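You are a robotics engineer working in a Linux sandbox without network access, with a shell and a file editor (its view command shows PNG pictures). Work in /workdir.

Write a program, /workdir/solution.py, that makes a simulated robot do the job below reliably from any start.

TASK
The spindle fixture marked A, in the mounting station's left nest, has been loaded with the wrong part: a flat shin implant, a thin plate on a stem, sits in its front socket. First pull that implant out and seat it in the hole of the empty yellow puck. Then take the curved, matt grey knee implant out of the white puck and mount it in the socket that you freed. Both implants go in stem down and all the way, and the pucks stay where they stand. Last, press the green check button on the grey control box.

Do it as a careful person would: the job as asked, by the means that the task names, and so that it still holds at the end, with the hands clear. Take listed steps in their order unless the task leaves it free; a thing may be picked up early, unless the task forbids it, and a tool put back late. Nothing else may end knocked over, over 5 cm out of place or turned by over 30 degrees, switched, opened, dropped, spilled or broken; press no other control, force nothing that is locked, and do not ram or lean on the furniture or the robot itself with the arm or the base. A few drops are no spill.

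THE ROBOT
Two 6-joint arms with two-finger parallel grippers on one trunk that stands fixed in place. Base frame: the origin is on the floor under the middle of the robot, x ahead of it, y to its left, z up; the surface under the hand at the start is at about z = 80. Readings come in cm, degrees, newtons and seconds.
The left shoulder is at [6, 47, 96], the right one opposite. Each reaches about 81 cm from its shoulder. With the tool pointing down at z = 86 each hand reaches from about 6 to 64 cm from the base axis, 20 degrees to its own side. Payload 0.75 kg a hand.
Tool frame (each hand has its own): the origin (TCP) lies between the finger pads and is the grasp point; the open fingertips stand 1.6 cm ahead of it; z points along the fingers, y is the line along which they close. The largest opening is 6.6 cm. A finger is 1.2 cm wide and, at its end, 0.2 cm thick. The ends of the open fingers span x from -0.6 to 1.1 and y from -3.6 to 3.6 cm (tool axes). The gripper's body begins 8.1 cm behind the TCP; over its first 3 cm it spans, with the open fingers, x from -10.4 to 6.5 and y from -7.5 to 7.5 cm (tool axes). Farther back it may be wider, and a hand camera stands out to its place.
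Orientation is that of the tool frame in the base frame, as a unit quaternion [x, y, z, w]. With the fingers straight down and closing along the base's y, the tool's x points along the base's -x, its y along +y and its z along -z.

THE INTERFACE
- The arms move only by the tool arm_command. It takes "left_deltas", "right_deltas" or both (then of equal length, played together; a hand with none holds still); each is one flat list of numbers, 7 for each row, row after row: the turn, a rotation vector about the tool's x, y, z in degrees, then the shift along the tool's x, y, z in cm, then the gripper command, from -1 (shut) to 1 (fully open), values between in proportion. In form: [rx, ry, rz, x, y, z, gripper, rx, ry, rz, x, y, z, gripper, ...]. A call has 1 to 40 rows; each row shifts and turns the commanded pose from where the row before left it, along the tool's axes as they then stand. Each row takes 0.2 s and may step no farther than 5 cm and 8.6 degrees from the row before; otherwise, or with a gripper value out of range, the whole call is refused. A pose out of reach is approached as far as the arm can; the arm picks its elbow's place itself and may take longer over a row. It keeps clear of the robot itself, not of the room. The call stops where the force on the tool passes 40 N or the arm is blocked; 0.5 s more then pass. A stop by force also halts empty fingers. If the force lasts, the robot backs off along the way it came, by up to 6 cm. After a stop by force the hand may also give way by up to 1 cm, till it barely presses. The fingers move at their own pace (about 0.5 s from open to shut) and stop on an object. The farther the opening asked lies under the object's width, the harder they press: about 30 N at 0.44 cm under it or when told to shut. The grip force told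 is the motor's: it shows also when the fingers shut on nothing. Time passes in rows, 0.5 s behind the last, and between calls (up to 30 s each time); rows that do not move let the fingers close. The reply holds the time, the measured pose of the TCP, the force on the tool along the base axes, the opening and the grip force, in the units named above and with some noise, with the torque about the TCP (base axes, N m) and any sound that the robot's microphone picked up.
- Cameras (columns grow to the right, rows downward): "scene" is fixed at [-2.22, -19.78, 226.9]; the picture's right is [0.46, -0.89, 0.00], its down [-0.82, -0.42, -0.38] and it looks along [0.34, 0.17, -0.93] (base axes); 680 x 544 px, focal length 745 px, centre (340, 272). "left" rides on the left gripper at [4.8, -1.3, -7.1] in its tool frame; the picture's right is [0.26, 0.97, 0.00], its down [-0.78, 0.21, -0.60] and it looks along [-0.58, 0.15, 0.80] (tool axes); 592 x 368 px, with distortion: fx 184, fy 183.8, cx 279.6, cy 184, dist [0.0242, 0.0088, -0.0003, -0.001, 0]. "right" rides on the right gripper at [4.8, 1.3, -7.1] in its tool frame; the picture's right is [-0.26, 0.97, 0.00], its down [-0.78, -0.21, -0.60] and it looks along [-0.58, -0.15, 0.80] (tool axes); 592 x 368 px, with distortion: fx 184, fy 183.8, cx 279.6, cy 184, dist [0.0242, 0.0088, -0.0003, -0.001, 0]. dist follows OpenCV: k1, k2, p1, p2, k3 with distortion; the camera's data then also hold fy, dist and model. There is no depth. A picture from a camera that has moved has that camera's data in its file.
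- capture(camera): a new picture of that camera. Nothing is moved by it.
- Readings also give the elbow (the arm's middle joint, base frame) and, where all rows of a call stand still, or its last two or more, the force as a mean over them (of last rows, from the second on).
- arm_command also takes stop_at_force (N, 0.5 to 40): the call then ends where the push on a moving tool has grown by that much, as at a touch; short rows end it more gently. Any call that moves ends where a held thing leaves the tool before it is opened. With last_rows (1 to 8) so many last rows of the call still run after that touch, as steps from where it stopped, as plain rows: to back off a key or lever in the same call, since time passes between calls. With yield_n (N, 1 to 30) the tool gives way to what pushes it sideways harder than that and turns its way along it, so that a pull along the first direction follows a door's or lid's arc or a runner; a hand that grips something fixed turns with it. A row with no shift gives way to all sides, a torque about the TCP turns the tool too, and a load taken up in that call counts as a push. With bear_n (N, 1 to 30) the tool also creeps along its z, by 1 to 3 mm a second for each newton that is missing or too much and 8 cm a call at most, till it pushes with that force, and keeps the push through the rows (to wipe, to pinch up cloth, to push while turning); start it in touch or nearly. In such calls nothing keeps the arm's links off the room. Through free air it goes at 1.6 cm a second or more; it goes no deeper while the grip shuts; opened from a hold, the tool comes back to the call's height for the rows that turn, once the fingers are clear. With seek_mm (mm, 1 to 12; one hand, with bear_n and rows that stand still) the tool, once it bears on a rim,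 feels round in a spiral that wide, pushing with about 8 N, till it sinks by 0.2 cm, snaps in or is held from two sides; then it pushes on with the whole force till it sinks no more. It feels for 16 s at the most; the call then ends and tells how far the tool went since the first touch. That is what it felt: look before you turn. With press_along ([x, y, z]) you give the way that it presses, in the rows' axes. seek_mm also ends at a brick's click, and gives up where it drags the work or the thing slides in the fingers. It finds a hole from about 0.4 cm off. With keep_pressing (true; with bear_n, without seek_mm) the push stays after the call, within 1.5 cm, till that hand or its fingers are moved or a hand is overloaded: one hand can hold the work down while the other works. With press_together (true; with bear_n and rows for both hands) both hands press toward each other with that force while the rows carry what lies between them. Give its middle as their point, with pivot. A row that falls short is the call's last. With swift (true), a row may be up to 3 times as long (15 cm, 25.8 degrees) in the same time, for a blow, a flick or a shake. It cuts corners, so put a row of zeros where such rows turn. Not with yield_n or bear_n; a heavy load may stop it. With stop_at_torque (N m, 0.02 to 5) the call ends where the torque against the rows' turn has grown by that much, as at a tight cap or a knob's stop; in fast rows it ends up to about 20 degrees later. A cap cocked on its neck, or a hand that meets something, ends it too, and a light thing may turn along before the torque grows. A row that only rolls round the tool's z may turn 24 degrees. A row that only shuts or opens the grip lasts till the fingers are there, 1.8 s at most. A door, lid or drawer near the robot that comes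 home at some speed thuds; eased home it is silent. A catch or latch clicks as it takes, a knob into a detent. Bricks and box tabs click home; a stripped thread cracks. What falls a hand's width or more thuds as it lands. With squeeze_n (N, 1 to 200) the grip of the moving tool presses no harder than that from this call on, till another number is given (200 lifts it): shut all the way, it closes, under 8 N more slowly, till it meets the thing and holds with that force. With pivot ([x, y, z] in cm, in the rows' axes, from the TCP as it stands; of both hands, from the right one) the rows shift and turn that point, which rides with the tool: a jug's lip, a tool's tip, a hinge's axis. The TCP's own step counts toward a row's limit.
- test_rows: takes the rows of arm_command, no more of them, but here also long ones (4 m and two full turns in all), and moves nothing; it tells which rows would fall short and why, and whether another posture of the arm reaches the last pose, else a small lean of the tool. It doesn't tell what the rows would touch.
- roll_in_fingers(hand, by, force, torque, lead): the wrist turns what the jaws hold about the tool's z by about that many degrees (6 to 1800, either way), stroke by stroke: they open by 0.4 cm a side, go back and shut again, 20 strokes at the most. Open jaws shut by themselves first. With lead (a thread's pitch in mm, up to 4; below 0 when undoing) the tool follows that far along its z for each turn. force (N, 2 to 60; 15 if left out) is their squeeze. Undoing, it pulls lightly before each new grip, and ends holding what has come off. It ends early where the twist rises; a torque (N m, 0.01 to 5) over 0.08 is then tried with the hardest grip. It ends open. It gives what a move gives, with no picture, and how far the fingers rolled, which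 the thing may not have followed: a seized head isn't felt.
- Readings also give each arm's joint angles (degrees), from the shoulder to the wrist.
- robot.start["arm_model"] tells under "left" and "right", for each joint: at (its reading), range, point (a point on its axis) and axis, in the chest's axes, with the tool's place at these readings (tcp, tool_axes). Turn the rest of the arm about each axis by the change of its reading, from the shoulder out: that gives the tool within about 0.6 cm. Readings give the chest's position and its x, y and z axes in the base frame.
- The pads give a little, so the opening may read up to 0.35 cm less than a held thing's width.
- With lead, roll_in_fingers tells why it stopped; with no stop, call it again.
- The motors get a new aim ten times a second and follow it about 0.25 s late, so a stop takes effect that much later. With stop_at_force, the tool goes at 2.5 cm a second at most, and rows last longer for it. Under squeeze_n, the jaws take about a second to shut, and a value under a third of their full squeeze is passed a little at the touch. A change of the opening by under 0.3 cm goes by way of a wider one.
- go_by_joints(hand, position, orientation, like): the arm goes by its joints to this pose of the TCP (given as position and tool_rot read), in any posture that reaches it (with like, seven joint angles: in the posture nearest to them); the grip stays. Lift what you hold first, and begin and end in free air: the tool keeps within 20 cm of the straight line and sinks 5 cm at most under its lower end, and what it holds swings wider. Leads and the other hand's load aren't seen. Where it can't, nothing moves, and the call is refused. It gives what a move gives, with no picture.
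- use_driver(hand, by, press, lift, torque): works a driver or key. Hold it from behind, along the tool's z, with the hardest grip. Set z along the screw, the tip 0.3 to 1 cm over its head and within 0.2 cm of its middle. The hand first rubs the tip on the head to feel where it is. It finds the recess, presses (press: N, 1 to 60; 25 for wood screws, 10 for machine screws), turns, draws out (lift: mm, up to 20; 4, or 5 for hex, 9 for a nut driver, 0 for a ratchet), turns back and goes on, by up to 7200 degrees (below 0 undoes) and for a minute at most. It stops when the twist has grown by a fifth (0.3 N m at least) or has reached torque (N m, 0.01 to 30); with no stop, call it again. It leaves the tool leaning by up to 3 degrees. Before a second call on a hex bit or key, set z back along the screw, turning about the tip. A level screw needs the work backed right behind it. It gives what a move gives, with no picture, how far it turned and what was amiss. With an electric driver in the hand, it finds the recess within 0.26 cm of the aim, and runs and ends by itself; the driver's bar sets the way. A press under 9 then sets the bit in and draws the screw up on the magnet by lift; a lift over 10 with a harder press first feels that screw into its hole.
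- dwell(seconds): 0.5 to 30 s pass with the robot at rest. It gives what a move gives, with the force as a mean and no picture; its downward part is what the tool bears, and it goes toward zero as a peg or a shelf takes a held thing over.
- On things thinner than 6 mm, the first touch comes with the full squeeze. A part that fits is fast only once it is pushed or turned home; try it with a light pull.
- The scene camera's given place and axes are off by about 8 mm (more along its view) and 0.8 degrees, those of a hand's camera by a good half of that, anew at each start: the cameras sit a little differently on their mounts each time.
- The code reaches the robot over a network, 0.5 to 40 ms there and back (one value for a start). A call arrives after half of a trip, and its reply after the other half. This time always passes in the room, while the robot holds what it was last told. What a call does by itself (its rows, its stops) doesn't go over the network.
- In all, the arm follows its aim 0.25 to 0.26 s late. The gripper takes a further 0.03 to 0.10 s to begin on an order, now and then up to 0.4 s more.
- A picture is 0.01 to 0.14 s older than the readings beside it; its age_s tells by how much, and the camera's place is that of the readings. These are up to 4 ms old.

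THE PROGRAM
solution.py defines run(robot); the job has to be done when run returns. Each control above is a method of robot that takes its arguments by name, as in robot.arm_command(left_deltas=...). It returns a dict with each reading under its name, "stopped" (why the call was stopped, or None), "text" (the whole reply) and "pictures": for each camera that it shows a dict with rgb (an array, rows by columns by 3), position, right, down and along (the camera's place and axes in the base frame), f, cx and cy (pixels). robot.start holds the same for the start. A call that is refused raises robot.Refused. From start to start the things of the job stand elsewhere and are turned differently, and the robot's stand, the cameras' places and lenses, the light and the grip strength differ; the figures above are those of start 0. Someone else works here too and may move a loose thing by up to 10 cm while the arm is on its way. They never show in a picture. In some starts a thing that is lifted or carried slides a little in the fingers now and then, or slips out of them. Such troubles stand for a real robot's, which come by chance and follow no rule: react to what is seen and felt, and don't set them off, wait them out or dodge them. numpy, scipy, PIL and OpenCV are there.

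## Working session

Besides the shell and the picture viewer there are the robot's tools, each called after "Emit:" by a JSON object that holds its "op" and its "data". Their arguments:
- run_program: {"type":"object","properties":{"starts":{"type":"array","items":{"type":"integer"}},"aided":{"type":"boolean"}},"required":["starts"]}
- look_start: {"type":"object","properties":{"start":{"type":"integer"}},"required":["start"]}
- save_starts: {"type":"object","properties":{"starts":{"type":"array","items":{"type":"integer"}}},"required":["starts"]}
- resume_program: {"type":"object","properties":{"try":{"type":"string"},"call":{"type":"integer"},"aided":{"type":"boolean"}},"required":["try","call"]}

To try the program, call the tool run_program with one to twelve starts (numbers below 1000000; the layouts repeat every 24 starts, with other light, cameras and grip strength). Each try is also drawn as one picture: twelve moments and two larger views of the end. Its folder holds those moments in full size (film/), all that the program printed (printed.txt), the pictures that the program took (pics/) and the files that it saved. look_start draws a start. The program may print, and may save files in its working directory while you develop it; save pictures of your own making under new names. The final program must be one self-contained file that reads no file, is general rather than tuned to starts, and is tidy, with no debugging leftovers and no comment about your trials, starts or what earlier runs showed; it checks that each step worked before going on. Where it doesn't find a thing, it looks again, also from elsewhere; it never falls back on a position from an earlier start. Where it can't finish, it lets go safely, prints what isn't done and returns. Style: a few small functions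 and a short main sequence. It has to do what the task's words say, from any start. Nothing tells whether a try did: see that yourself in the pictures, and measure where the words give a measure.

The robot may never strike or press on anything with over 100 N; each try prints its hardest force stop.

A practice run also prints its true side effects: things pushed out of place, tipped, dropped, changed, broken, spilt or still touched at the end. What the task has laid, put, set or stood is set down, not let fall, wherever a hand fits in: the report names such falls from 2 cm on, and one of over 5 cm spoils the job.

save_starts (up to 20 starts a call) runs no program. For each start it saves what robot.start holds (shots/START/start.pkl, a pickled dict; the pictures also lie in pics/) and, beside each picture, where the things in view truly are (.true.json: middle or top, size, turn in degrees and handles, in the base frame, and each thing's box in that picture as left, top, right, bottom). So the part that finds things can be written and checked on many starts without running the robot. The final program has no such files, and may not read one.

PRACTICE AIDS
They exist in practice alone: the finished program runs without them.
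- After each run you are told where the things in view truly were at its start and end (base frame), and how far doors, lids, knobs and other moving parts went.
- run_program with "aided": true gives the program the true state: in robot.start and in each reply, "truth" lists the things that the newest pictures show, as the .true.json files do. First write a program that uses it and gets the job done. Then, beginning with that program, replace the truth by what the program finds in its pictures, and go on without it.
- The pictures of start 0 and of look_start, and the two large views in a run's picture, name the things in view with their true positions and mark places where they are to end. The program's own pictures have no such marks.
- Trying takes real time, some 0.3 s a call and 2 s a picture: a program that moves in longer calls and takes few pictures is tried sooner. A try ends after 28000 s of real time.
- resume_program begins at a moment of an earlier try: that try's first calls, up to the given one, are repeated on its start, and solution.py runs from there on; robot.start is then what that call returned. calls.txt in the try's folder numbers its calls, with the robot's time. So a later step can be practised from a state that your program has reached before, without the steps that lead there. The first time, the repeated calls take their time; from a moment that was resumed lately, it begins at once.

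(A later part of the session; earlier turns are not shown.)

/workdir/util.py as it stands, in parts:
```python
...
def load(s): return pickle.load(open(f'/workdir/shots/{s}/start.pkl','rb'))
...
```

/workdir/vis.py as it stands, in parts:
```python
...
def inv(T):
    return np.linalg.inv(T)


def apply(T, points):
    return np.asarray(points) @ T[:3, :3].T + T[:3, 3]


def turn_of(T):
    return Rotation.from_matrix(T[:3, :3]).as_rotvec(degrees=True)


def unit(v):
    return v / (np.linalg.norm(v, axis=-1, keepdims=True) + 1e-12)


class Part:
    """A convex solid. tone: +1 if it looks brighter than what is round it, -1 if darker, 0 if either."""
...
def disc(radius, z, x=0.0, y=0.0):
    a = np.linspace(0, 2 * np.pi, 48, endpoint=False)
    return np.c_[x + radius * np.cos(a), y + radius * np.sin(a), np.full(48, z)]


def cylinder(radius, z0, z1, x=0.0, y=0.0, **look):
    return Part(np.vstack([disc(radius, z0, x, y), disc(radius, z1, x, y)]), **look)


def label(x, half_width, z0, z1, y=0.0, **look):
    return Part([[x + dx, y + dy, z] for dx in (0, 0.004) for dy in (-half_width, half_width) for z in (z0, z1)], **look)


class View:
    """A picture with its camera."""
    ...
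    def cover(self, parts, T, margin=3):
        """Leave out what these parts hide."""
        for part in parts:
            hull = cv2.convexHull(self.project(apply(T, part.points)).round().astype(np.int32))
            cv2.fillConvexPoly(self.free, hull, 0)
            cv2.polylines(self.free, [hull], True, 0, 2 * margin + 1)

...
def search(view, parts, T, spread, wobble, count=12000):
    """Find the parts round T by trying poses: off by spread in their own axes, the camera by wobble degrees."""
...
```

View /workdir/mine/b.png

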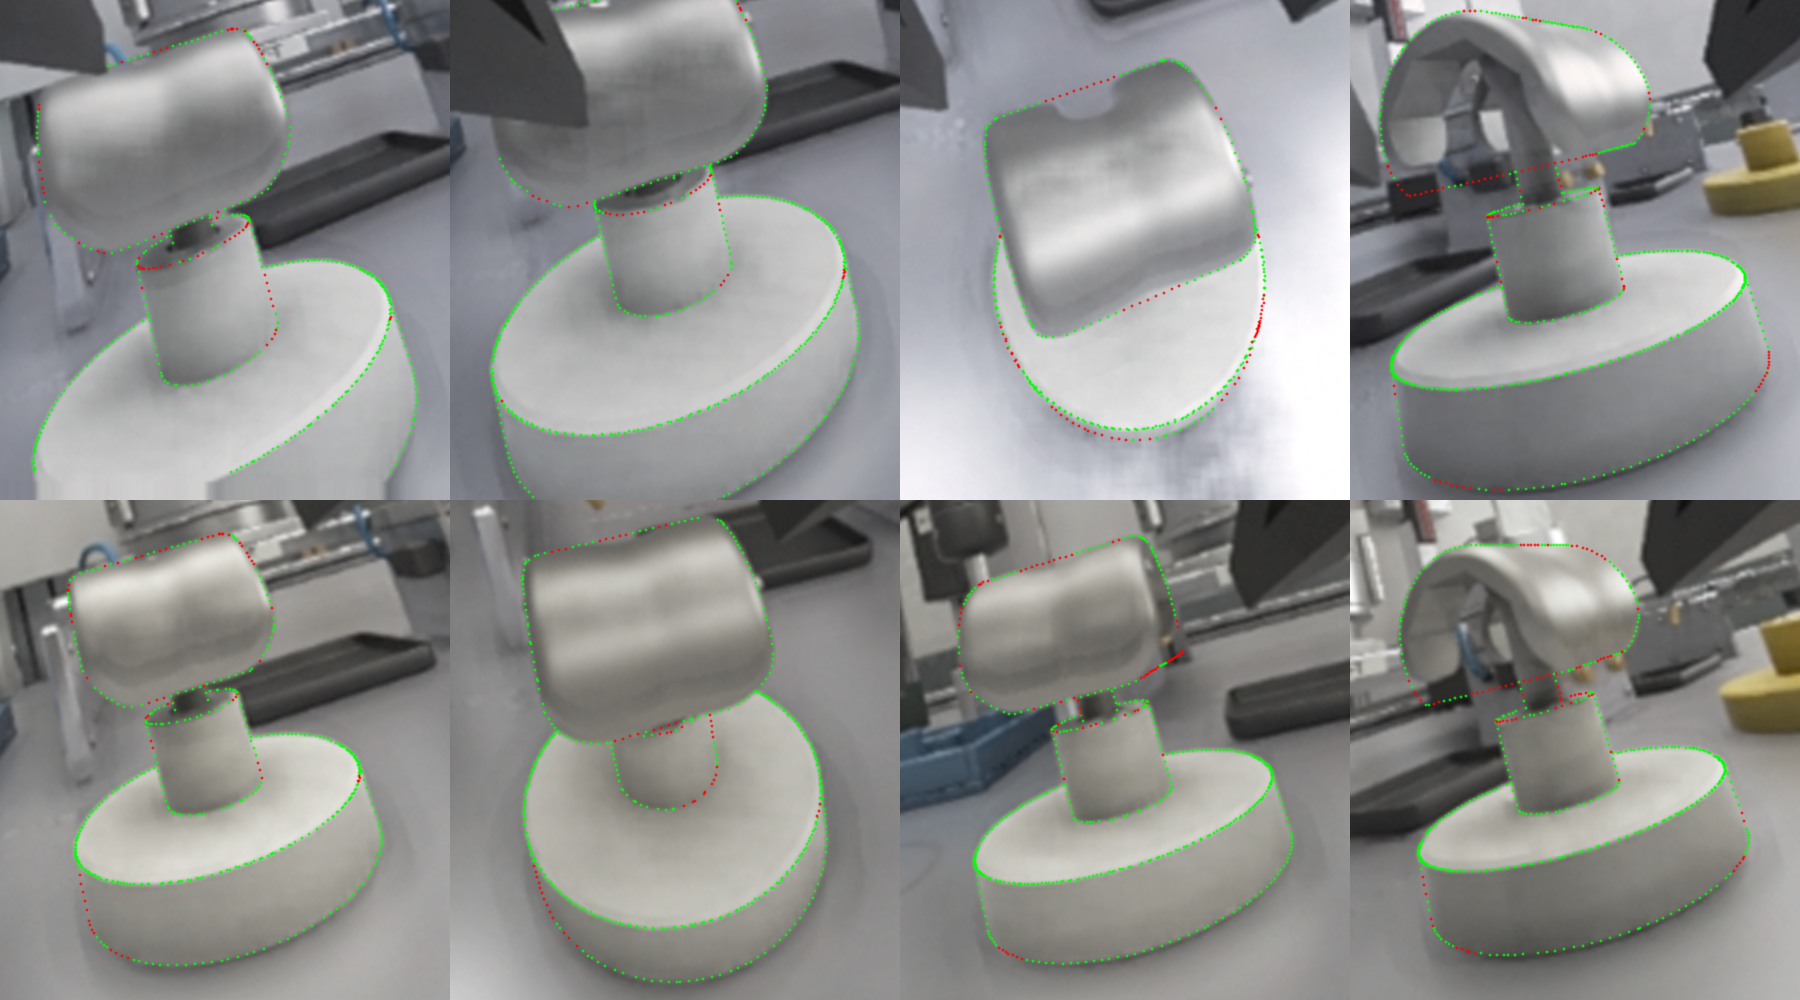

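```bash
cd /workdir; cat > models.py <<'E'


def finger(gap, side, sections, **look):
    """One finger from its cross-sections: (z, x from, x to, y from, y to), y counted from the jaw's face."""
    return Part([[x, side * (gap / 2 + y), z] for z, x0, x1, y0, y1 in sections for x in (x0, x1) for y in (y0, y1)], **look)


def fingertips(gap):
    tip, cut = (1.6, -0.12, 0.87, 0, 0.145), (-1.79, 1.81, 0.38, 2.29)
    return [part for side in (1, -1) for part in (finger(gap, side, [tip, (-3, -1.74, 1.76, 0.43, 2.24)], tone=-1),
                                                  finger(gap, side, [(-2.95, *cut), (-3.05, *cut)], weight=0))]


def whole_fingers(gap):
    return [finger(gap, side, sections) for side in (1, -1) for sections in (
        [(1.6, -0.12, 0.87, 0, 0.145), (-5.5, -2.6, 2.25, 0.6, 3.4)], [(-3.8, -2, 2, 0.4, 2.7), (-5, -2.4, 2.9, 0.5, 3.3), (-6.8, -2.4, 2.9, 0.5, 3.6)])]


def arch():
    a = np.radians(np.arange(-30, 211, 10))
    half_width = np.interp(a, np.radians([180, 190, 200, 210]), [3.0, 2.85, 2.6, 2.15])
    return Part(np.vstack([np.c_[radius * np.cos(a), side * (half_width - inset), 4.95 + radius * np.sin(a)]
                           for inset, radius in ((0, 2.45), (0.12, 2.72), (0.39, 2.84)) for side in (1, -1)]))


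def moved(parts, T, **look):
    return [Part(apply(T, p.points), **{'tone': p.tone, 'weight': p.weight, **look}) for p in parts]


# Holders have their origin in the middle of the hole's mouth, implants at the stem's tip; z is up, x leads away.
DEPTH = 2.6
SEATED = pose([0, 0, -DEPTH])
PUCK = [cylinder(4.6, -4.38, -2.72), Part(np.vstack([disc(4.58, -2.72), disc(4.45, -2.57)])), cylinder(1.58, -2.57, 0, weight=2)]
KNEE = [arch(), cylinder(0.57, 0, 5.6, weight=2)]
SHIN = [Part(np.vstack([disc(1, z) * [2.15, 3.5, 1] + [-0.1, 0, 0] for z in (4.7, 5.2)])), cylinder(0.57, 0, 4.7, weight=2)]
FIXTURE = [part for x, y in ((0, 0), (8.25, 4.76), (8.25, -4.76))
           for part in (cylinder(1.23, -2.51, 0, x, y, weight=2), cylinder(1.235, -7, -2.51, x, y))] + [
    cylinder(1.39, -3, 11.94, 5.5), cylinder(7.5, -12, -5.6, 5.5, weight=0), cylinder(4.8, 24, 27, 5.5, weight=0),
    Part(np.vstack([disc(1.6, 11.94, 5.5), disc(4.01, 12.66, 5.5), disc(4.01, 22.83, 5.5)]), tone=-1),
    label(-1.3, 0.456, -4.5, -3.29, tone=1, weight=4), label(1.11, 0.82, 19.05, 21.09, tone=1, weight=3)]
E
cat > arm.py <<'E'


def heading(yaw, pitch, roll=0.0, position=(0, 0, 0)):
    """Tool pose that points along yaw and down by pitch; with no roll, its camera hangs underneath."""
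    T = pose(position)
    T[:3, :3] = Rotation.from_euler('ZYX', [yaw, pitch, roll], degrees=True).as_matrix() @ [[0, 0, 1], [0, 1, 0], [-1, 0, 0]]
    return T


def difference(A, B):
    """Shift and turn from pose A to pose B, along the base axes."""
    return np.r_[B[:3, 3] - A[:3, 3], turn_of(B @ inv(A))]


class Hand:
    """One arm and its gripper. Poses are those of the fingers where the hand's camera sees them."""

    def __init__(self, robot, side):
        self.robot, self.side, self.opening = robot, side, 1.0
        self.model, self.chest = robot.start['arm_model'][side], np.array(robot.start['chest position'])
        self.joints = [i for i, axis in enumerate(self.model['axis']) if any(axis)]
        self.limits = np.array(self.model['range'])[self.joints].T
        self.fingers_in_tool = np.eye(4)
        self.read(robot.start)
        self.aim = self.q.copy()
        # How far a joint's aim must lead it before friction lets it turn: backwards, forwards (degrees).
        self.lead = np.array([[-0.3, -2.3, -0.5, -0.1, -0.2, -0.1], [0.0, 0.0, 0.0, 0.1, 0.1, 0.1]])

    def read(self, reply):
        self.reply, self.gap = reply, reply[self.side + '_finger_gap']
        self.tool = pose(reply[self.side + '_position'], Rotation.from_quat(reply[self.side + '_tool_rot']).as_rotvec(degrees=True))
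        self.q = self.inverse(self.tool, np.array(reply[self.side + '_joint angles'])[self.joints])[0]

    @property
    def pose(self):
        return self.tool @ self.fingers_in_tool

    def forward(self, q):
        """Tool pose at these joint angles, and its Jacobian."""
        T, axes, points = pose(self.chest), [], []
        for angle, i in zip(q, self.joints):
            axis, point = np.array(self.model['axis'][i]), np.array(self.model['point'][i])
            axes.append(T[:3, :3] @ axis)
            points.append(apply(T, point))
            T = T @ pose(point, (angle - self.model['at'][i]) * unit(axis)) @ pose(-point)
        T = T @ pose(self.model['tcp'], Rotation.from_matrix(np.transpose(self.model['tool_axes'])).as_rotvec(degrees=True))
        return T, np.vstack([np.radians(np.cross(axes, T[:3, 3] - np.array(points))).T, np.transpose(axes)])

    def inverse(self, tool, q):
        """Joint angles near q for this tool pose, and whether they reach it."""
        for _ in range(25):
            T, J = self.forward(q)
            error = difference(T, tool)
            if np.abs(error).max() < 0.003:
                break
            step = np.linalg.solve(J.T @ J + 1e-4 * np.eye(6), J.T @ error)
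            q = np.clip(q + step / max(1, np.abs(step).max() / 15), *self.limits)
        return q, np.abs(error).max() < 0.1

    def plan(self, goal, step, start=None):
        """Joint angles along the straight way to the goal; None if a part of it is out of reach."""
        q = self.q if start is None else start
        begin = self.forward(q)[0]
        way = difference(begin, goal @ inv(self.fingers_in_tool))
        count = int(np.ceil(max(np.linalg.norm(way[:3]) / step, np.linalg.norm(way[3:]) / (2.2 * step), 1)))
        path = []
        for share in np.arange(1, count + 1) / count:
            T = pose(turn=share * way[3:]) @ begin
            T[:3, 3] = begin[:3, 3] + share * way[:3]
            q, reached = self.inverse(T, q)
            if not reached:
                return None
            path.append(q)
        return path

    def send(self, aims, **options):
        for first in range(0, len(aims), 40):
            poses = [self.forward(q)[0] for q in [self.aim] + aims[first:first + 40]]
            steps = [inv(a) @ b for a, b in zip(poses, poses[1:])]
            rows = [float(v) for T in steps for v in (*turn_of(T), *T[:3, 3], self.opening)]
            self.read(self.robot.arm_command(**{self.side + '_deltas': rows}, **options))
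            self.aim = aims[first:first + 40][-1]
            if self.reply['stopped']:
                self.aim = self.q.copy()
                return False
        return True

    def follow(self, path, learn=True, **options):
        """Take each joint's slack up before it turns, so that the hand keeps to the path."""
        aims, q, lead = [], self.q, np.clip(self.aim - self.q, *self.lead)
        for following in path:
            turn = following - q
            wanted = np.where(np.abs(turn) < 0.025, lead, np.where(turn > 0, self.lead[1], self.lead[0]))
            if np.abs(wanted - lead).max() > 0.25:
                aims += [q + wanted] * (2 if abs(wanted[1] - lead[1]) > 1 else 1)
            aims.append(following + wanted)
            q, lead = following, wanted
        before = self.q
        done = self.send(aims + aims[-1:], **options)
        if done and learn:
            self.learn(np.where(np.abs(turn) < 0.025, 0, turn), before)
        return done

    def learn(self, turn, before):
        """Note by how much the joints that were to turn now trail their aims."""
        for j in np.nonzero(turn)[0]:
            way = int(turn[j] > 0)
            change = self.aim[j] - self.q[j] - self.lead[way, j]
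            self.lead[way, j] += change * (1 if j < 3 else 0.5)
            self.lead[1 - way, j] = (max if way == 0 else min)(self.lead[1 - way, j], self.lead[way, j])

    def move(self, goal, step=2.0, **options):
        path = self.plan(goal, step)
        if path is None:
            raise RuntimeError('out of reach')
        return self.follow(path, **options)

    def settle(self, goal, within=0.06, step=1.0, tries=6):
        for _ in range(tries):
            self.move(goal, step)
            error = difference(self.pose, goal)
            if np.linalg.norm(error[:3]) < within and np.linalg.norm(error[3:]) < 0.4 + 2 * within:
                return True
        return False

    def grip(self, opening, **options):
        self.opening = opening
        self.send([self.aim] * 4, **options)

    def look(self):
        view = View(self.robot.capture(camera=self.side)['pictures'][self.side])
        view.cover(whole_fingers(self.gap), self.pose)
        return view

    def find_fingers(self):
        view = View(self.robot.capture(camera=self.side)['pictures'][self.side])
        T, share = search(view, fingertips(self.gap), self.tool, [0.55, 0.55, 0.55, 0.1, 0.1, 0.1], 0.1)
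        self.fingers_in_tool = pose((inv(self.tool) @ T)[:3, 3])
        return share
E
cat > dev.py <<'E'

import pickle, sys
np.set_printoptions(suppress=True, linewidth=220, precision=2)
LOG=[]; OUT=open('dev.txt','w')
def say(*a): print(*a,file=OUT,flush=True)
class Spy:
    def __init__(s,robot): s.r=robot; s.start=robot.start; s.Refused=robot.Refused; s.n=0; s.last=robot.start
    def __getattr__(s,name):
        f=getattr(s.r,name)
        def g(**kw):
            r=f(**kw); s.n+=1
            if name=='capture': LOG.append(dict(n=s.n,cam=kw['camera'],pic=r['pictures'][kw['camera']],last={k:v for k,v in s.last.items() if k not in('pictures','text','truth')},truth=r.get('truth')))
            elif name!='test_rows':
                s.last=r
                extra=[l for l in r['text'].split('\n') if not l.startswith(('t:','left_','right_','chest','right joints','left joints','truth'))]
                if extra or r['stopped']: say('   !!',s.n,name,r['stopped'],extra)
            return r
        return g
def dump(): pickle.dump(LOG,open('log.pkl','wb'))
def state(h,tag='',goal=None):
    r=h.reply
    say(tag,'#',h.robot.n,'t',r['t'],h.pose[:3,3],'' if goal is None else difference(goal,h.pose),'F',r[h.side+'_force'],'gap',h.gap,r[h.side+'_grip_force'],'q',h.q.round(1))
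E
cat > exp.py <<'E'
def run(robot):
    robot=Spy(robot); h=Hand(robot,'right')
    try:
        say(h.find_fingers(),h.fingers_in_tool[:3,3])
        h.move(heading(0,30,0,[50,-25,112])); state(h)
        rng=np.random.default_rng(0)
        for base in (heading(0,10,0,[60,-19,108]),heading(0,0,90,[60,-19,108]),heading(-20,0,90,[40,-32,95])):
            if h.plan(base,2) is None: say('unreachable'); continue
            h.move(base); state(h,'base',base)
            for k in range(6):
                g=pose(rng.normal(size=3)*(0.3 if k%2 else 1))@base
                for i in range(4):
                    h.move(g,1.0); say('  ',k,i,difference(g,h.pose),h.lead[:,:3].ravel())
            h.look()
        for P in ([34.4,-26.9,87],[41.9,-43.6,87],[36,-44,87],[48.8,-37.8,87],[35,-22,87]):
            for yaw in (-45,-30,-15,0,15):
                path=h.plan(heading(yaw,0,90,P)@pose([0,0,-3]),2)
                if path is None: say(P,yaw,'no ik'); continue
                poses=[h.forward(q)[0] for q in [h.aim]+path]
                rows=[float(v) for a,b in zip(poses,poses[1:]) for v in (*turn_of(inv(a)@b),*(inv(a)@b)[:3,3],1)]
                say(P,yaw,path[-1].round(),robot.test_rows(right_deltas=rows)['text'][:150])
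    finally: dump()
E
cat vis.py models.py arm.py dev.py exp.py > solution.py; python3 -c "
import solution as S, util, numpy as np
class R: start=util.load(0)
h=S.Hand(R,'right')
q=h.plan(S.heading(0,10,0,[60,-19,108]),2)[-1]; print(q)
for r in (90,-90):
    p=h.plan(S.heading(0,0,r,[60,-19,108]),2,q); print(r,None if p is None else p[-1], S.heading(0,0,r)[:3,:3].round())
"; rm -f dev.txt
```

```text
[ 39.2   20.69  89.73 -99.4   39.09 110.09]
90 None [[ 0.  0.  1.]
 [ 1.  0.  0.]
 [-0.  1.  0.]]
-90 [  39.45   22.92   93.4  -118.29   46.24   37.84] [[ 0.  0.  1.]
 [-1.  0.  0.]
 [-0. -1.  0.]]
```

```bash
cd /workdir && ls && cat vis.py
```

```text
an1.py
arm.py
ba.py
dbg.py
dev.py
devlib.py
exp.py
geo0.py
geo1.py
geo2.py
geo3.py
geo4.py
geo5.py
mine
models.py
pics
runs
shots
solution.py
start0
util.py
vis.py
import cv2
import numpy as np
from scipy.ndimage import map_coordinates
from scipy.spatial import ConvexHull
from scipy.spatial.transform import Rotation

UP = np.array([0.0, 0.0, 1.0])


def pose(position=(0, 0, 0), turn=(0, 0, 0)):
    """4 x 4 pose from a position and a rotation vector in degrees."""
    T = np.eye(4)
    T[:3, :3], T[:3, 3] = Rotation.from_rotvec(turn, degrees=True).as_matrix(), position
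    return T


def inv(T):
    return np.linalg.inv(T)


def apply(T, points):
    return np.asarray(points) @ T[:3, :3].T + T[:3, 3]


def turn_of(T):
    return Rotation.from_matrix(T[:3, :3]).as_rotvec(degrees=True)


def unit(v):
    return v / (np.linalg.norm(v, axis=-1, keepdims=True) + 1e-12)


class Part:
    """A convex solid. tone: +1 if it looks brighter than what is round it, -1 if darker, 0 if either."""

    def __init__(self, points, tone=0, weight=1.0):
        self.points, self.tone, self.weight = np.array(points, float), tone, weight
        hull = ConvexHull(self.points)
        self.planes = np.unique(hull.equations.round(6), axis=0)
        face, corner = np.nonzero(hull.neighbors > np.arange(len(hull.neighbors))[:, None])
        n1, n2 = hull.equations[face, :3], hull.equations[hull.neighbors[face, corner], :3]
        real = np.sum(n1 * n2, 1) < 0.99999
        self.n1, self.n2 = n1[real], n2[real]
        self.a, self.b = (self.points[hull.simplices[face, (corner + k) % 3]][real] for k in (1, 2))

    def outline(self, eye, spacing):
        """Rows of point, tangent, outward direction, tone and weight on its silhouette and sharp edges."""
        front1, front2 = (np.sum((eye - self.a) * n, 1) > 0 for n in (self.n1, self.n2))
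        sharp = np.sum(self.n1 * self.n2, 1) < 0.5
        shown = np.nonzero((front1 != front2) | (sharp & front1))[0]
        ends = np.cumsum(np.linalg.norm(self.b - self.a, axis=1)[shown])
        at = np.arange(spacing / 2, ends[-1], spacing)
        i = np.searchsorted(ends, at)
        e = shown[i]
        along = unit(self.b - self.a)[e]
        tone = self.tone * (front1 != front2)[e]
        return np.c_[self.b[e] - along * (ends[i] - at)[:, None], along, unit(self.n1 + self.n2)[e],
                     tone, np.full(len(e), self.weight)]

    def hides(self, points, eye):
        start = points @ self.planes[:, :3].T + self.planes[:, 3] + 0.01
        rate = self.planes[:, :3] @ eye + self.planes[:, 3] + 0.01 - start
        t = -start / np.where(rate == 0, 1e-9, rate)
        return np.where(rate < 0, t, 0).max(1) < np.where(rate >= 0, t, 1).min(1)


def outline(parts, eye, spacing):
    rows = []
    for part in (p for p in parts if p.weight):
        edge = part.outline(eye, spacing)
        for other in (p for p in parts if p is not part):
            edge = edge[~other.hides(edge[:, :3], eye)]
        rows.append(edge)
    return np.vstack(rows)


def disc(radius, z, x=0.0, y=0.0):
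    a = np.linspace(0, 2 * np.pi, 48, endpoint=False)
    return np.c_[x + radius * np.cos(a), y + radius * np.sin(a), np.full(48, z)]


def cylinder(radius, z0, z1, x=0.0, y=0.0, **look):
    return Part(np.vstack([disc(radius, z0, x, y), disc(radius, z1, x, y)]), **look)


def label(x, half_width, z0, z1, y=0.0, **look):
    return Part([[x + dx, y + dy, z] for dx in (0, 0.004) for dy in (-half_width, half_width) for z in (z0, z1)], **look)


class View:
    """A picture with its camera."""

    def __init__(self, picture):
        self.data = picture
        self.rgb = picture['rgb'].astype(np.float32)
        self.camera = np.eye(4)
        self.camera[:3] = np.transpose([picture[k] for k in ('right', 'down', 'along', 'position')])
        self.free = np.zeros(self.rgb.shape[:2], np.uint8)
        self.free[4:-4, 4:-4] = 1

    def project(self, points):
        c = (np.asarray(points) - self.camera[:3, 3]) @ self.camera[:3, :3]
        x, y = (np.clip(c[..., k] / np.maximum(c[..., 2], 0.1), -4, 4) for k in (0, 1))
        k1, k2, p1, p2, _ = self.data.get('dist', [0] * 5)
        r2 = x * x + y * y
        gain = 1 + k1 * r2 + k2 * r2 * r2
        x, y = x * gain + 2 * p1 * x * y + p2 * (r2 + 2 * x * x), y * gain + p1 * (r2 + 2 * y * y) + 2 * p2 * x * y
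        return np.stack([self.data['cx'] + self.data['f'] * x, self.data['cy'] + self.data.get('fy', self.data['f']) * y], -1)

    def cover(self, parts, T, margin=3):
        """Leave out what these parts hide."""
        for part in parts:
            hull = cv2.convexHull(self.project(apply(T, part.points)).round().astype(np.int32))
            cv2.fillConvexPoly(self.free, hull, 0)
            cv2.polylines(self.free, [hull], True, 0, 2 * margin + 1)

    def edges(self, parts, T, pixels):
        """Samples of the parts' visible edges about that many pixels apart, their places and normals in the picture."""
        eye = apply(inv(T), self.camera[:3, 3])
        middle = np.mean([p.points.mean(0) for p in parts], 0)
        edge = outline(parts, eye, pixels * np.linalg.norm(eye - middle) / self.data['f'])
        uv = self.project(apply(T, edge[:, :3]))
        along, out = (self.project(apply(T, edge[:, :3] + 0.01 * edge[:, k:k + 3])) - uv for k in (3, 6))
        normal = unit(along[:, ::-1] * [1, -1])
        return edge, uv, normal * np.where(np.sum(normal * out, 1) < 0, -1, 1)[:, None]

    def is_free(self, uv):
        return map_coordinates(self.free, [uv[..., 1], uv[..., 0]], order=0) > 0

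    def steps(self, uv, normal, tone, reach):
        """Offset along each normal to the likeliest brightness step, and that step's height per pixel."""
        s = np.arange(-reach - 1, reach + 1.01, 0.5)
        total = 0
        for side in (-1.5, -0.75, 0, 0.75, 1.5):
            at = (uv + side * normal[:, ::-1] * [1, -1])[:, None] + s[:, None] * normal[:, None]
            total = total + cv2.remap(self.rgb, at.astype(np.float32), None, cv2.INTER_LINEAR) / 5
        slope = (total[:, :-3] - total[:, 3:]) / 1.5
        height = np.sqrt(np.mean(slope ** 2, 2)) * (slope.sum(2) * tone[:, None] >= 0)
        s, low, mid, high = (s[2:-2][:-1] + 0.25), height[:, :-2], height[:, 1:-1], height[:, 2:]
        merit = np.minimum(mid, 12) * (1 + mid / 200) * (mid >= low) * (mid >= high) * np.exp(-0.5 * (s / (0.6 * reach)) ** 2)
        pick = np.arange(len(uv)), merit.argmax(1)
        shift = 0.25 * (high - low)[pick] / np.maximum((2 * mid - low - high)[pick], 1e-6)
        return s[pick[1]] + np.clip(shift, -0.25, 0.25), mid[pick] * (merit[pick] > 0)


def matches(view, parts, T, reach):
    edge, uv, normal = view.edges(parts, T, 2.0)
    free = view.is_free(uv)
    edge, uv, normal = edge[free], uv[free], normal[free]
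    if len(edge) == 0:
        return edge, uv, normal, np.zeros(0), np.zeros(0)
    offset, height = view.steps(uv, normal, edge[:, 9], reach)
    return edge, uv, normal, offset, np.clip((height - 1) / 4, 0, 1)


def refine(view, parts, T, spread, reaches=(6, 4, 3, 2, 2)):
    """Fit the pose to the picture's edges; spread is how far off T may be (cm and degrees, own axes).

    Returns the pose and the share of the expected edges that the picture shows."""
    x, share = np.zeros(6), 0.0
    for reach in reaches:
        now = T @ pose(x[:3], x[3:])
        edge, uv, normal, offset, trust = matches(view, parts, now, reach)
        if len(edge) < 25:
            return T, 0.0
        J = np.transpose([np.sum((view.project(apply(now @ pose(d[:3], d[3:]), edge[:, :3])) - uv) * normal, 1) / 0.01
                          for d in np.eye(6) * 0.01])
        dx, prior = np.zeros(6), np.diag(4 / np.square(spread))
        for scale in (reach, reach / 2, reach / 4, reach / 4):
            w = trust * edge[:, 10] / (1 + ((offset - J @ dx) / scale) ** 2) ** 2
            dx = np.linalg.solve(J.T @ (w[:, None] * J) + prior, J.T @ (w * offset) - prior @ x)
        x += dx
        share = np.average(trust * np.exp(-0.5 * ((offset - J @ dx) / 0.7) ** 2), weights=edge[:, 10])
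    return T @ pose(x[:3], x[3:]), share


def search(view, parts, T, spread, wobble, count=12000):
    """Find the parts round T by trying poses: off by spread in their own axes, the camera by wobble degrees."""
    rng = np.random.default_rng(0)
    edge, _, normal = view.edges(parts, T, 2.0)
    pick = rng.choice(len(edge), 200, p=edge[:, 10] / edge[:, 10].sum())
    edge, normal, eye = edge[pick], normal[pick], view.camera[:3, 3]
    bins = np.round(np.arctan2(normal[:, 1], normal[:, 0]) / (np.pi / 8)).astype(int) % 16
    layer = np.where(edge[:, 9] == 0, 16 + bins % 8, np.where(edge[:, 9] < 0, bins, (bins + 8) % 16))
    sharp = edge_layers(view)
    sigma = np.r_[spread, [wobble] * 3]
    tries = rng.uniform(-2, 2, (count, 9)) * sigma
    for blur in (3.0, 2.0, 1.5, 1.0):
        layers = np.array([cv2.GaussianBlur(m, None, blur) for m in sharp]) * blur
        own, camera = (Rotation.from_rotvec(tries[:, k:k + 3], degrees=True).as_matrix() for k in (3, 6))
        points = apply(T, edge[:, :3] @ own.transpose(0, 2, 1) + tries[:, None, :3])
        uv = view.project((points - eye) @ camera.transpose(0, 2, 1) + eye).round().astype(int)
        u, v = np.clip(uv[..., 0], 0, sharp.shape[2] - 1), np.clip(uv[..., 1], 0, sharp.shape[1] - 1)
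        score = np.sum(layers[layer, v, u] * view.free[v, u], 1) / np.maximum(view.free[v, u].sum(1), 140)
        best = np.argsort(-score)[:60]
        found, places = tries[best], uv[best]
        tries = np.repeat(found, 50, 0) + rng.normal(size=(3000, 9)) * sigma * 0.06 * blur * (np.arange(3000) % 50 > 0)[:, None]
    distinct = [0]
    for i in range(60):
        if len(distinct) < 6 and np.abs(places[i] - places[distinct]).max((1, 2)).min() > 3:
            distinct.append(i)
    fits = [refine(view, parts, pose(eye, x[6:]) @ pose(-eye) @ T @ pose(x[:3], x[3:6]), np.array(spread) + [0.5, 0.5, 0.5, wobble, wobble, wobble])
            for x in found[distinct]]
    return max(fits, key=lambda fit: fit[1])


def edge_layers(view):
    """Thin edges of the picture by the direction in which it brightens (16 layers), then regardless of sign (8)."""
    smooth = cv2.GaussianBlur(view.rgb, None, 0.7)
    gx, gy = cv2.Sobel(smooth, cv2.CV_32F, 1, 0) / 8, cv2.Sobel(smooth, cv2.CV_32F, 0, 1) / 8
    channel = np.argmax(gx ** 2 + gy ** 2, 2)[..., None]
    gx, gy = (np.take_along_axis(g, channel, 2)[..., 0] for g in (gx, gy))
    thin = cv2.Canny((gx * 50).astype(np.int16), (gy * 50).astype(np.int16), 70, 130, L2gradient=True) > 0
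    strength, angle = np.minimum(np.hypot(gx, gy) / 6, 1) * thin * view.free, np.arctan2(gy, gx)
    layers = np.array([strength * np.exp(14 * (np.cos(angle - k * np.pi / 8) - 1)) for k in range(16)], np.float32)
    return np.concatenate([layers, layers[:8] + layers[8:]])
```

```bash
cd /workdir && cat models.py arm.py dev.py exp.py
```

```text
def finger(gap, side, sections, **look):
    """One finger from its cross-sections: (z, x from, x to, y from, y to), y counted from the jaw's face."""
    return Part([[x, side * (gap / 2 + y), z] for z, x0, x1, y0, y1 in sections for x in (x0, x1) for y in (y0, y1)], **look)


def fingertips(gap):
    tip, cut = (1.6, -0.12, 0.87, 0, 0.145), (-1.79, 1.81, 0.38, 2.29)
    return [part for side in (1, -1) for part in (finger(gap, side, [tip, (-3, -1.74, 1.76, 0.43, 2.24)], tone=-1),
                                                  finger(gap, side, [(-2.95, *cut), (-3.05, *cut)], weight=0))]


def whole_fingers(gap):
    return [finger(gap, side, sections) for side in (1, -1) for sections in (
        [(1.6, -0.12, 0.87, 0, 0.145), (-5.5, -2.6, 2.25, 0.6, 3.4)], [(-3.8, -2, 2, 0.4, 2.7), (-5, -2.4, 2.9, 0.5, 3.3), (-6.8, -2.4, 2.9, 0.5, 3.6)])]


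def arch():
    a = np.radians(np.arange(-30, 211, 10))
    half_width = np.interp(a, np.radians([180, 190, 200, 210]), [3.0, 2.85, 2.6, 2.15])
    return Part(np.vstack([np.c_[radius * np.cos(a), side * (half_width - inset), 4.95 + radius * np.sin(a)]
                           for inset, radius in ((0, 2.45), (0.12, 2.72), (0.39, 2.84)) for side in (1, -1)]))


def moved(parts, T, **look):
    return [Part(apply(T, p.points), **{'tone': p.tone, 'weight': p.weight, **look}) for p in parts]


# Holders have their origin in the middle of the hole's mouth, implants at the stem's tip; z is up, x leads away.
DEPTH = 2.6
SEATED = pose([0, 0, -DEPTH])
PUCK = [cylinder(4.6, -4.38, -2.72), Part(np.vstack([disc(4.58, -2.72), disc(4.45, -2.57)])), cylinder(1.58, -2.57, 0, weight=2)]
KNEE = [arch(), cylinder(0.57, 0, 5.6, weight=2)]
SHIN = [Part(np.vstack([disc(1, z) * [2.15, 3.5, 1] + [-0.1, 0, 0] for z in (4.7, 5.2)])), cylinder(0.57, 0, 4.7, weight=2)]
FIXTURE = [part for x, y in ((0, 0), (8.25, 4.76), (8.25, -4.76))
           for part in (cylinder(1.23, -2.51, 0, x, y, weight=2), cylinder(1.235, -7, -2.51, x, y))] + [
    cylinder(1.39, -3, 11.94, 5.5), cylinder(7.5, -12, -5.6, 5.5, weight=0), cylinder(4.8, 24, 27, 5.5, weight=0),
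    Part(np.vstack([disc(1.6, 11.94, 5.5), disc(4.01, 12.66, 5.5), disc(4.01, 22.83, 5.5)]), tone=-1),
    label(-1.3, 0.456, -4.5, -3.29, tone=1, weight=4), label(1.11, 0.82, 19.05, 21.09, tone=1, weight=3)]


def heading(yaw, pitch, roll=0.0, position=(0, 0, 0)):
    """Tool pose that points along yaw and down by pitch; with no roll, its camera hangs underneath."""
    T = pose(position)
    T[:3, :3] = Rotation.from_euler('ZYX', [yaw, pitch, roll], degrees=True).as_matrix() @ [[0, 0, 1], [0, 1, 0], [-1, 0, 0]]
    return T


def difference(A, B):
    """Shift and turn from pose A to pose B, along the base axes."""
    return np.r_[B[:3, 3] - A[:3, 3], turn_of(B @ inv(A))]


class Hand:
    """One arm and its gripper. Poses are those of the fingers where the hand's camera sees them."""

    def __init__(self, robot, side):
        self.robot, self.side, self.opening = robot, side, 1.0
        self.model, self.chest = robot.start['arm_model'][side], np.array(robot.start['chest position'])
        self.joints = [i for i, axis in enumerate(self.model['axis']) if any(axis)]
        self.limits = np.array(self.model['range'])[self.joints].T
        self.fingers_in_tool = np.eye(4)
        self.read(robot.start)
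        self.aim = self.q.copy()
        # How far a joint's aim must lead it before friction lets it turn: backwards, forwards (degrees).
        self.lead = np.array([[-0.3, -2.3, -0.5, -0.1, -0.2, -0.1], [0.0, 0.0, 0.0, 0.1, 0.1, 0.1]])

    def read(self, reply):
        self.reply, self.gap = reply, reply[self.side + '_finger_gap']
        self.tool = pose(reply[self.side + '_position'], Rotation.from_quat(reply[self.side + '_tool_rot']).as_rotvec(degrees=True))
        self.q = self.inverse(self.tool, np.array(reply[self.side + '_joint angles'])[self.joints])[0]

    @property
    def pose(self):
        return self.tool @ self.fingers_in_tool

    def forward(self, q):
        """Tool pose at these joint angles, and its Jacobian."""
        T, axes, points = pose(self.chest), [], []
        for angle, i in zip(q, self.joints):
            axis, point = np.array(self.model['axis'][i]), np.array(self.model['point'][i])
            axes.append(T[:3, :3] @ axis)
            points.append(apply(T, point))
            T = T @ pose(point, (angle - self.model['at'][i]) * unit(axis)) @ pose(-point)
        T = T @ pose(self.model['tcp'], Rotation.from_matrix(np.transpose(self.model['tool_axes'])).as_rotvec(degrees=True))
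        return T, np.vstack([np.radians(np.cross(axes, T[:3, 3] - np.array(points))).T, np.transpose(axes)])

    def inverse(self, tool, q):
        """Joint angles near q for this tool pose, and whether they reach it."""
        for _ in range(25):
            T, J = self.forward(q)
            error = difference(T, tool)
            if np.abs(error).max() < 0.003:
                break
            step = np.linalg.solve(J.T @ J + 1e-4 * np.eye(6), J.T @ error)
            q = np.clip(q + step / max(1, np.abs(step).max() / 15), *self.limits)
        return q, np.abs(error).max() < 0.1

    def plan(self, goal, step, start=None):
        """Joint angles along the straight way to the goal; None if a part of it is out of reach."""
        q = self.q if start is None else start
        begin = self.forward(q)[0]
        way = difference(begin, goal @ inv(self.fingers_in_tool))
        count = int(np.ceil(max(np.linalg.norm(way[:3]) / step, np.linalg.norm(way[3:]) / (2.2 * step), 1)))
        path = []
        for share in np.arange(1, count + 1) / count:
            T = pose(turn=share * way[3:]) @ begin
            T[:3, 3] = begin[:3, 3] + share * way[:3]
            q, reached = self.inverse(T, q)
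            if not reached:
                return None
            path.append(q)
        return path

    def send(self, aims, **options):
        for first in range(0, len(aims), 40):
            poses = [self.forward(q)[0] for q in [self.aim] + aims[first:first + 40]]
            steps = [inv(a) @ b for a, b in zip(poses, poses[1:])]
            rows = [float(v) for T in steps for v in (*turn_of(T), *T[:3, 3], self.opening)]
            self.read(self.robot.arm_command(**{self.side + '_deltas': rows}, **options))
            self.aim = aims[first:first + 40][-1]
            if self.reply['stopped']:
                self.aim = self.q.copy()
                return False
        return True

    def follow(self, path, learn=True, **options):
        """Take each joint's slack up before it turns, so that the hand keeps to the path."""
        aims, q, lead = [], self.q, np.clip(self.aim - self.q, *self.lead)
        for following in path:
            turn = following - q
            wanted = np.where(np.abs(turn) < 0.025, lead, np.where(turn > 0, self.lead[1], self.lead[0]))
            if np.abs(wanted - lead).max() > 0.25:
                aims += [q + wanted] * (2 if abs(wanted[1] - lead[1]) > 1 else 1)
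            aims.append(following + wanted)
            q, lead = following, wanted
        before = self.q
        done = self.send(aims + aims[-1:], **options)
        if done and learn:
            self.learn(np.where(np.abs(turn) < 0.025, 0, turn), before)
        return done

    def learn(self, turn, before):
        """Note by how much the joints that were to turn now trail their aims."""
        for j in np.nonzero(turn)[0]:
            way = int(turn[j] > 0)
            change = self.aim[j] - self.q[j] - self.lead[way, j]
            self.lead[way, j] += change * (1 if j < 3 else 0.5)
            self.lead[1 - way, j] = (max if way == 0 else min)(self.lead[1 - way, j], self.lead[way, j])

    def move(self, goal, step=2.0, **options):
        path = self.plan(goal, step)
        if path is None:
            raise RuntimeError('out of reach')
        return self.follow(path, **options)

    def settle(self, goal, within=0.06, step=1.0, tries=6):
        for _ in range(tries):
            self.move(goal, step)
            error = difference(self.pose, goal)
            if np.linalg.norm(error[:3]) < within and np.linalg.norm(error[3:]) < 0.4 + 2 * within:
                return True
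        return False

    def grip(self, opening, **options):
        self.opening = opening
        self.send([self.aim] * 4, **options)

    def look(self):
        view = View(self.robot.capture(camera=self.side)['pictures'][self.side])
        view.cover(whole_fingers(self.gap), self.pose)
        return view

    def find_fingers(self):
        view = View(self.robot.capture(camera=self.side)['pictures'][self.side])
        T, share = search(view, fingertips(self.gap), self.tool, [0.55, 0.55, 0.55, 0.1, 0.1, 0.1], 0.1)
        self.fingers_in_tool = pose((inv(self.tool) @ T)[:3, 3])
        return share

import pickle, sys
np.set_printoptions(suppress=True, linewidth=220, precision=2)
LOG=[]; OUT=open('dev.txt','w')
def say(*a): print(*a,file=OUT,flush=True)
class Spy:
    def __init__(s,robot): s.r=robot; s.start=robot.start; s.Refused=robot.Refused; s.n=0; s.last=robot.start
    def __getattr__(s,name):
        f=getattr(s.r,name)
        def g(**kw):
            r=f(**kw); s.n+=1
            if name=='capture': LOG.append(dict(n=s.n,cam=kw['camera'],pic=r['pictures'][kw['camera']],last={k:v for k,v in s.last.items() if k not in('pictures','text','truth')},truth=r.get('truth')))
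            elif name!='test_rows':
                s.last=r
                extra=[l for l in r['text'].split('\n') if not l.startswith(('t:','left_','right_','chest','right joints','left joints','truth'))]
                if extra or r['stopped']: say('   !!',s.n,name,r['stopped'],extra)
            return r
        return g
def dump(): pickle.dump(LOG,open('log.pkl','wb'))
def state(h,tag='',goal=None):
    r=h.reply
    say(tag,'#',h.robot.n,'t',r['t'],h.pose[:3,3],'' if goal is None else difference(goal,h.pose),'F',r[h.side+'_force'],'gap',h.gap,r[h.side+'_grip_force'],'q',h.q.round(1))
def run(robot):
    robot=Spy(robot); h=Hand(robot,'right')
    try:
        say(h.find_fingers(),h.fingers_in_tool[:3,3])
        h.move(heading(0,30,0,[50,-25,112])); state(h)
        rng=np.random.default_rng(0)
        for base in (heading(0,10,0,[60,-19,108]),heading(0,0,90,[60,-19,108]),heading(-20,0,90,[40,-32,95])):
            if h.plan(base,2) is None: say('unreachable'); continue
            h.move(base); state(h,'base',base)
            for k in range(6):
                g=pose(rng.normal(size=3)*(0.3 if k%2 else 1))@base
                for i in range(4):
                    h.move(g,1.0); say('  ',k,i,difference(g,h.pose),h.lead[:,:3].ravel())
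            h.look()
        for P in ([34.4,-26.9,87],[41.9,-43.6,87],[36,-44,87],[48.8,-37.8,87],[35,-22,87]):
            for yaw in (-45,-30,-15,0,15):
                path=h.plan(heading(yaw,0,90,P)@pose([0,0,-3]),2)
                if path is None: say(P,yaw,'no ik'); continue
                poses=[h.forward(q)[0] for q in [h.aim]+path]
                rows=[float(v) for a,b in zip(poses,poses[1:]) for v in (*turn_of(inv(a)@b),*(inv(a)@b)[:3,3],1)]
                say(P,yaw,path[-1].round(),robot.test_rows(right_deltas=rows)['text'][:150])
    finally: dump()
```

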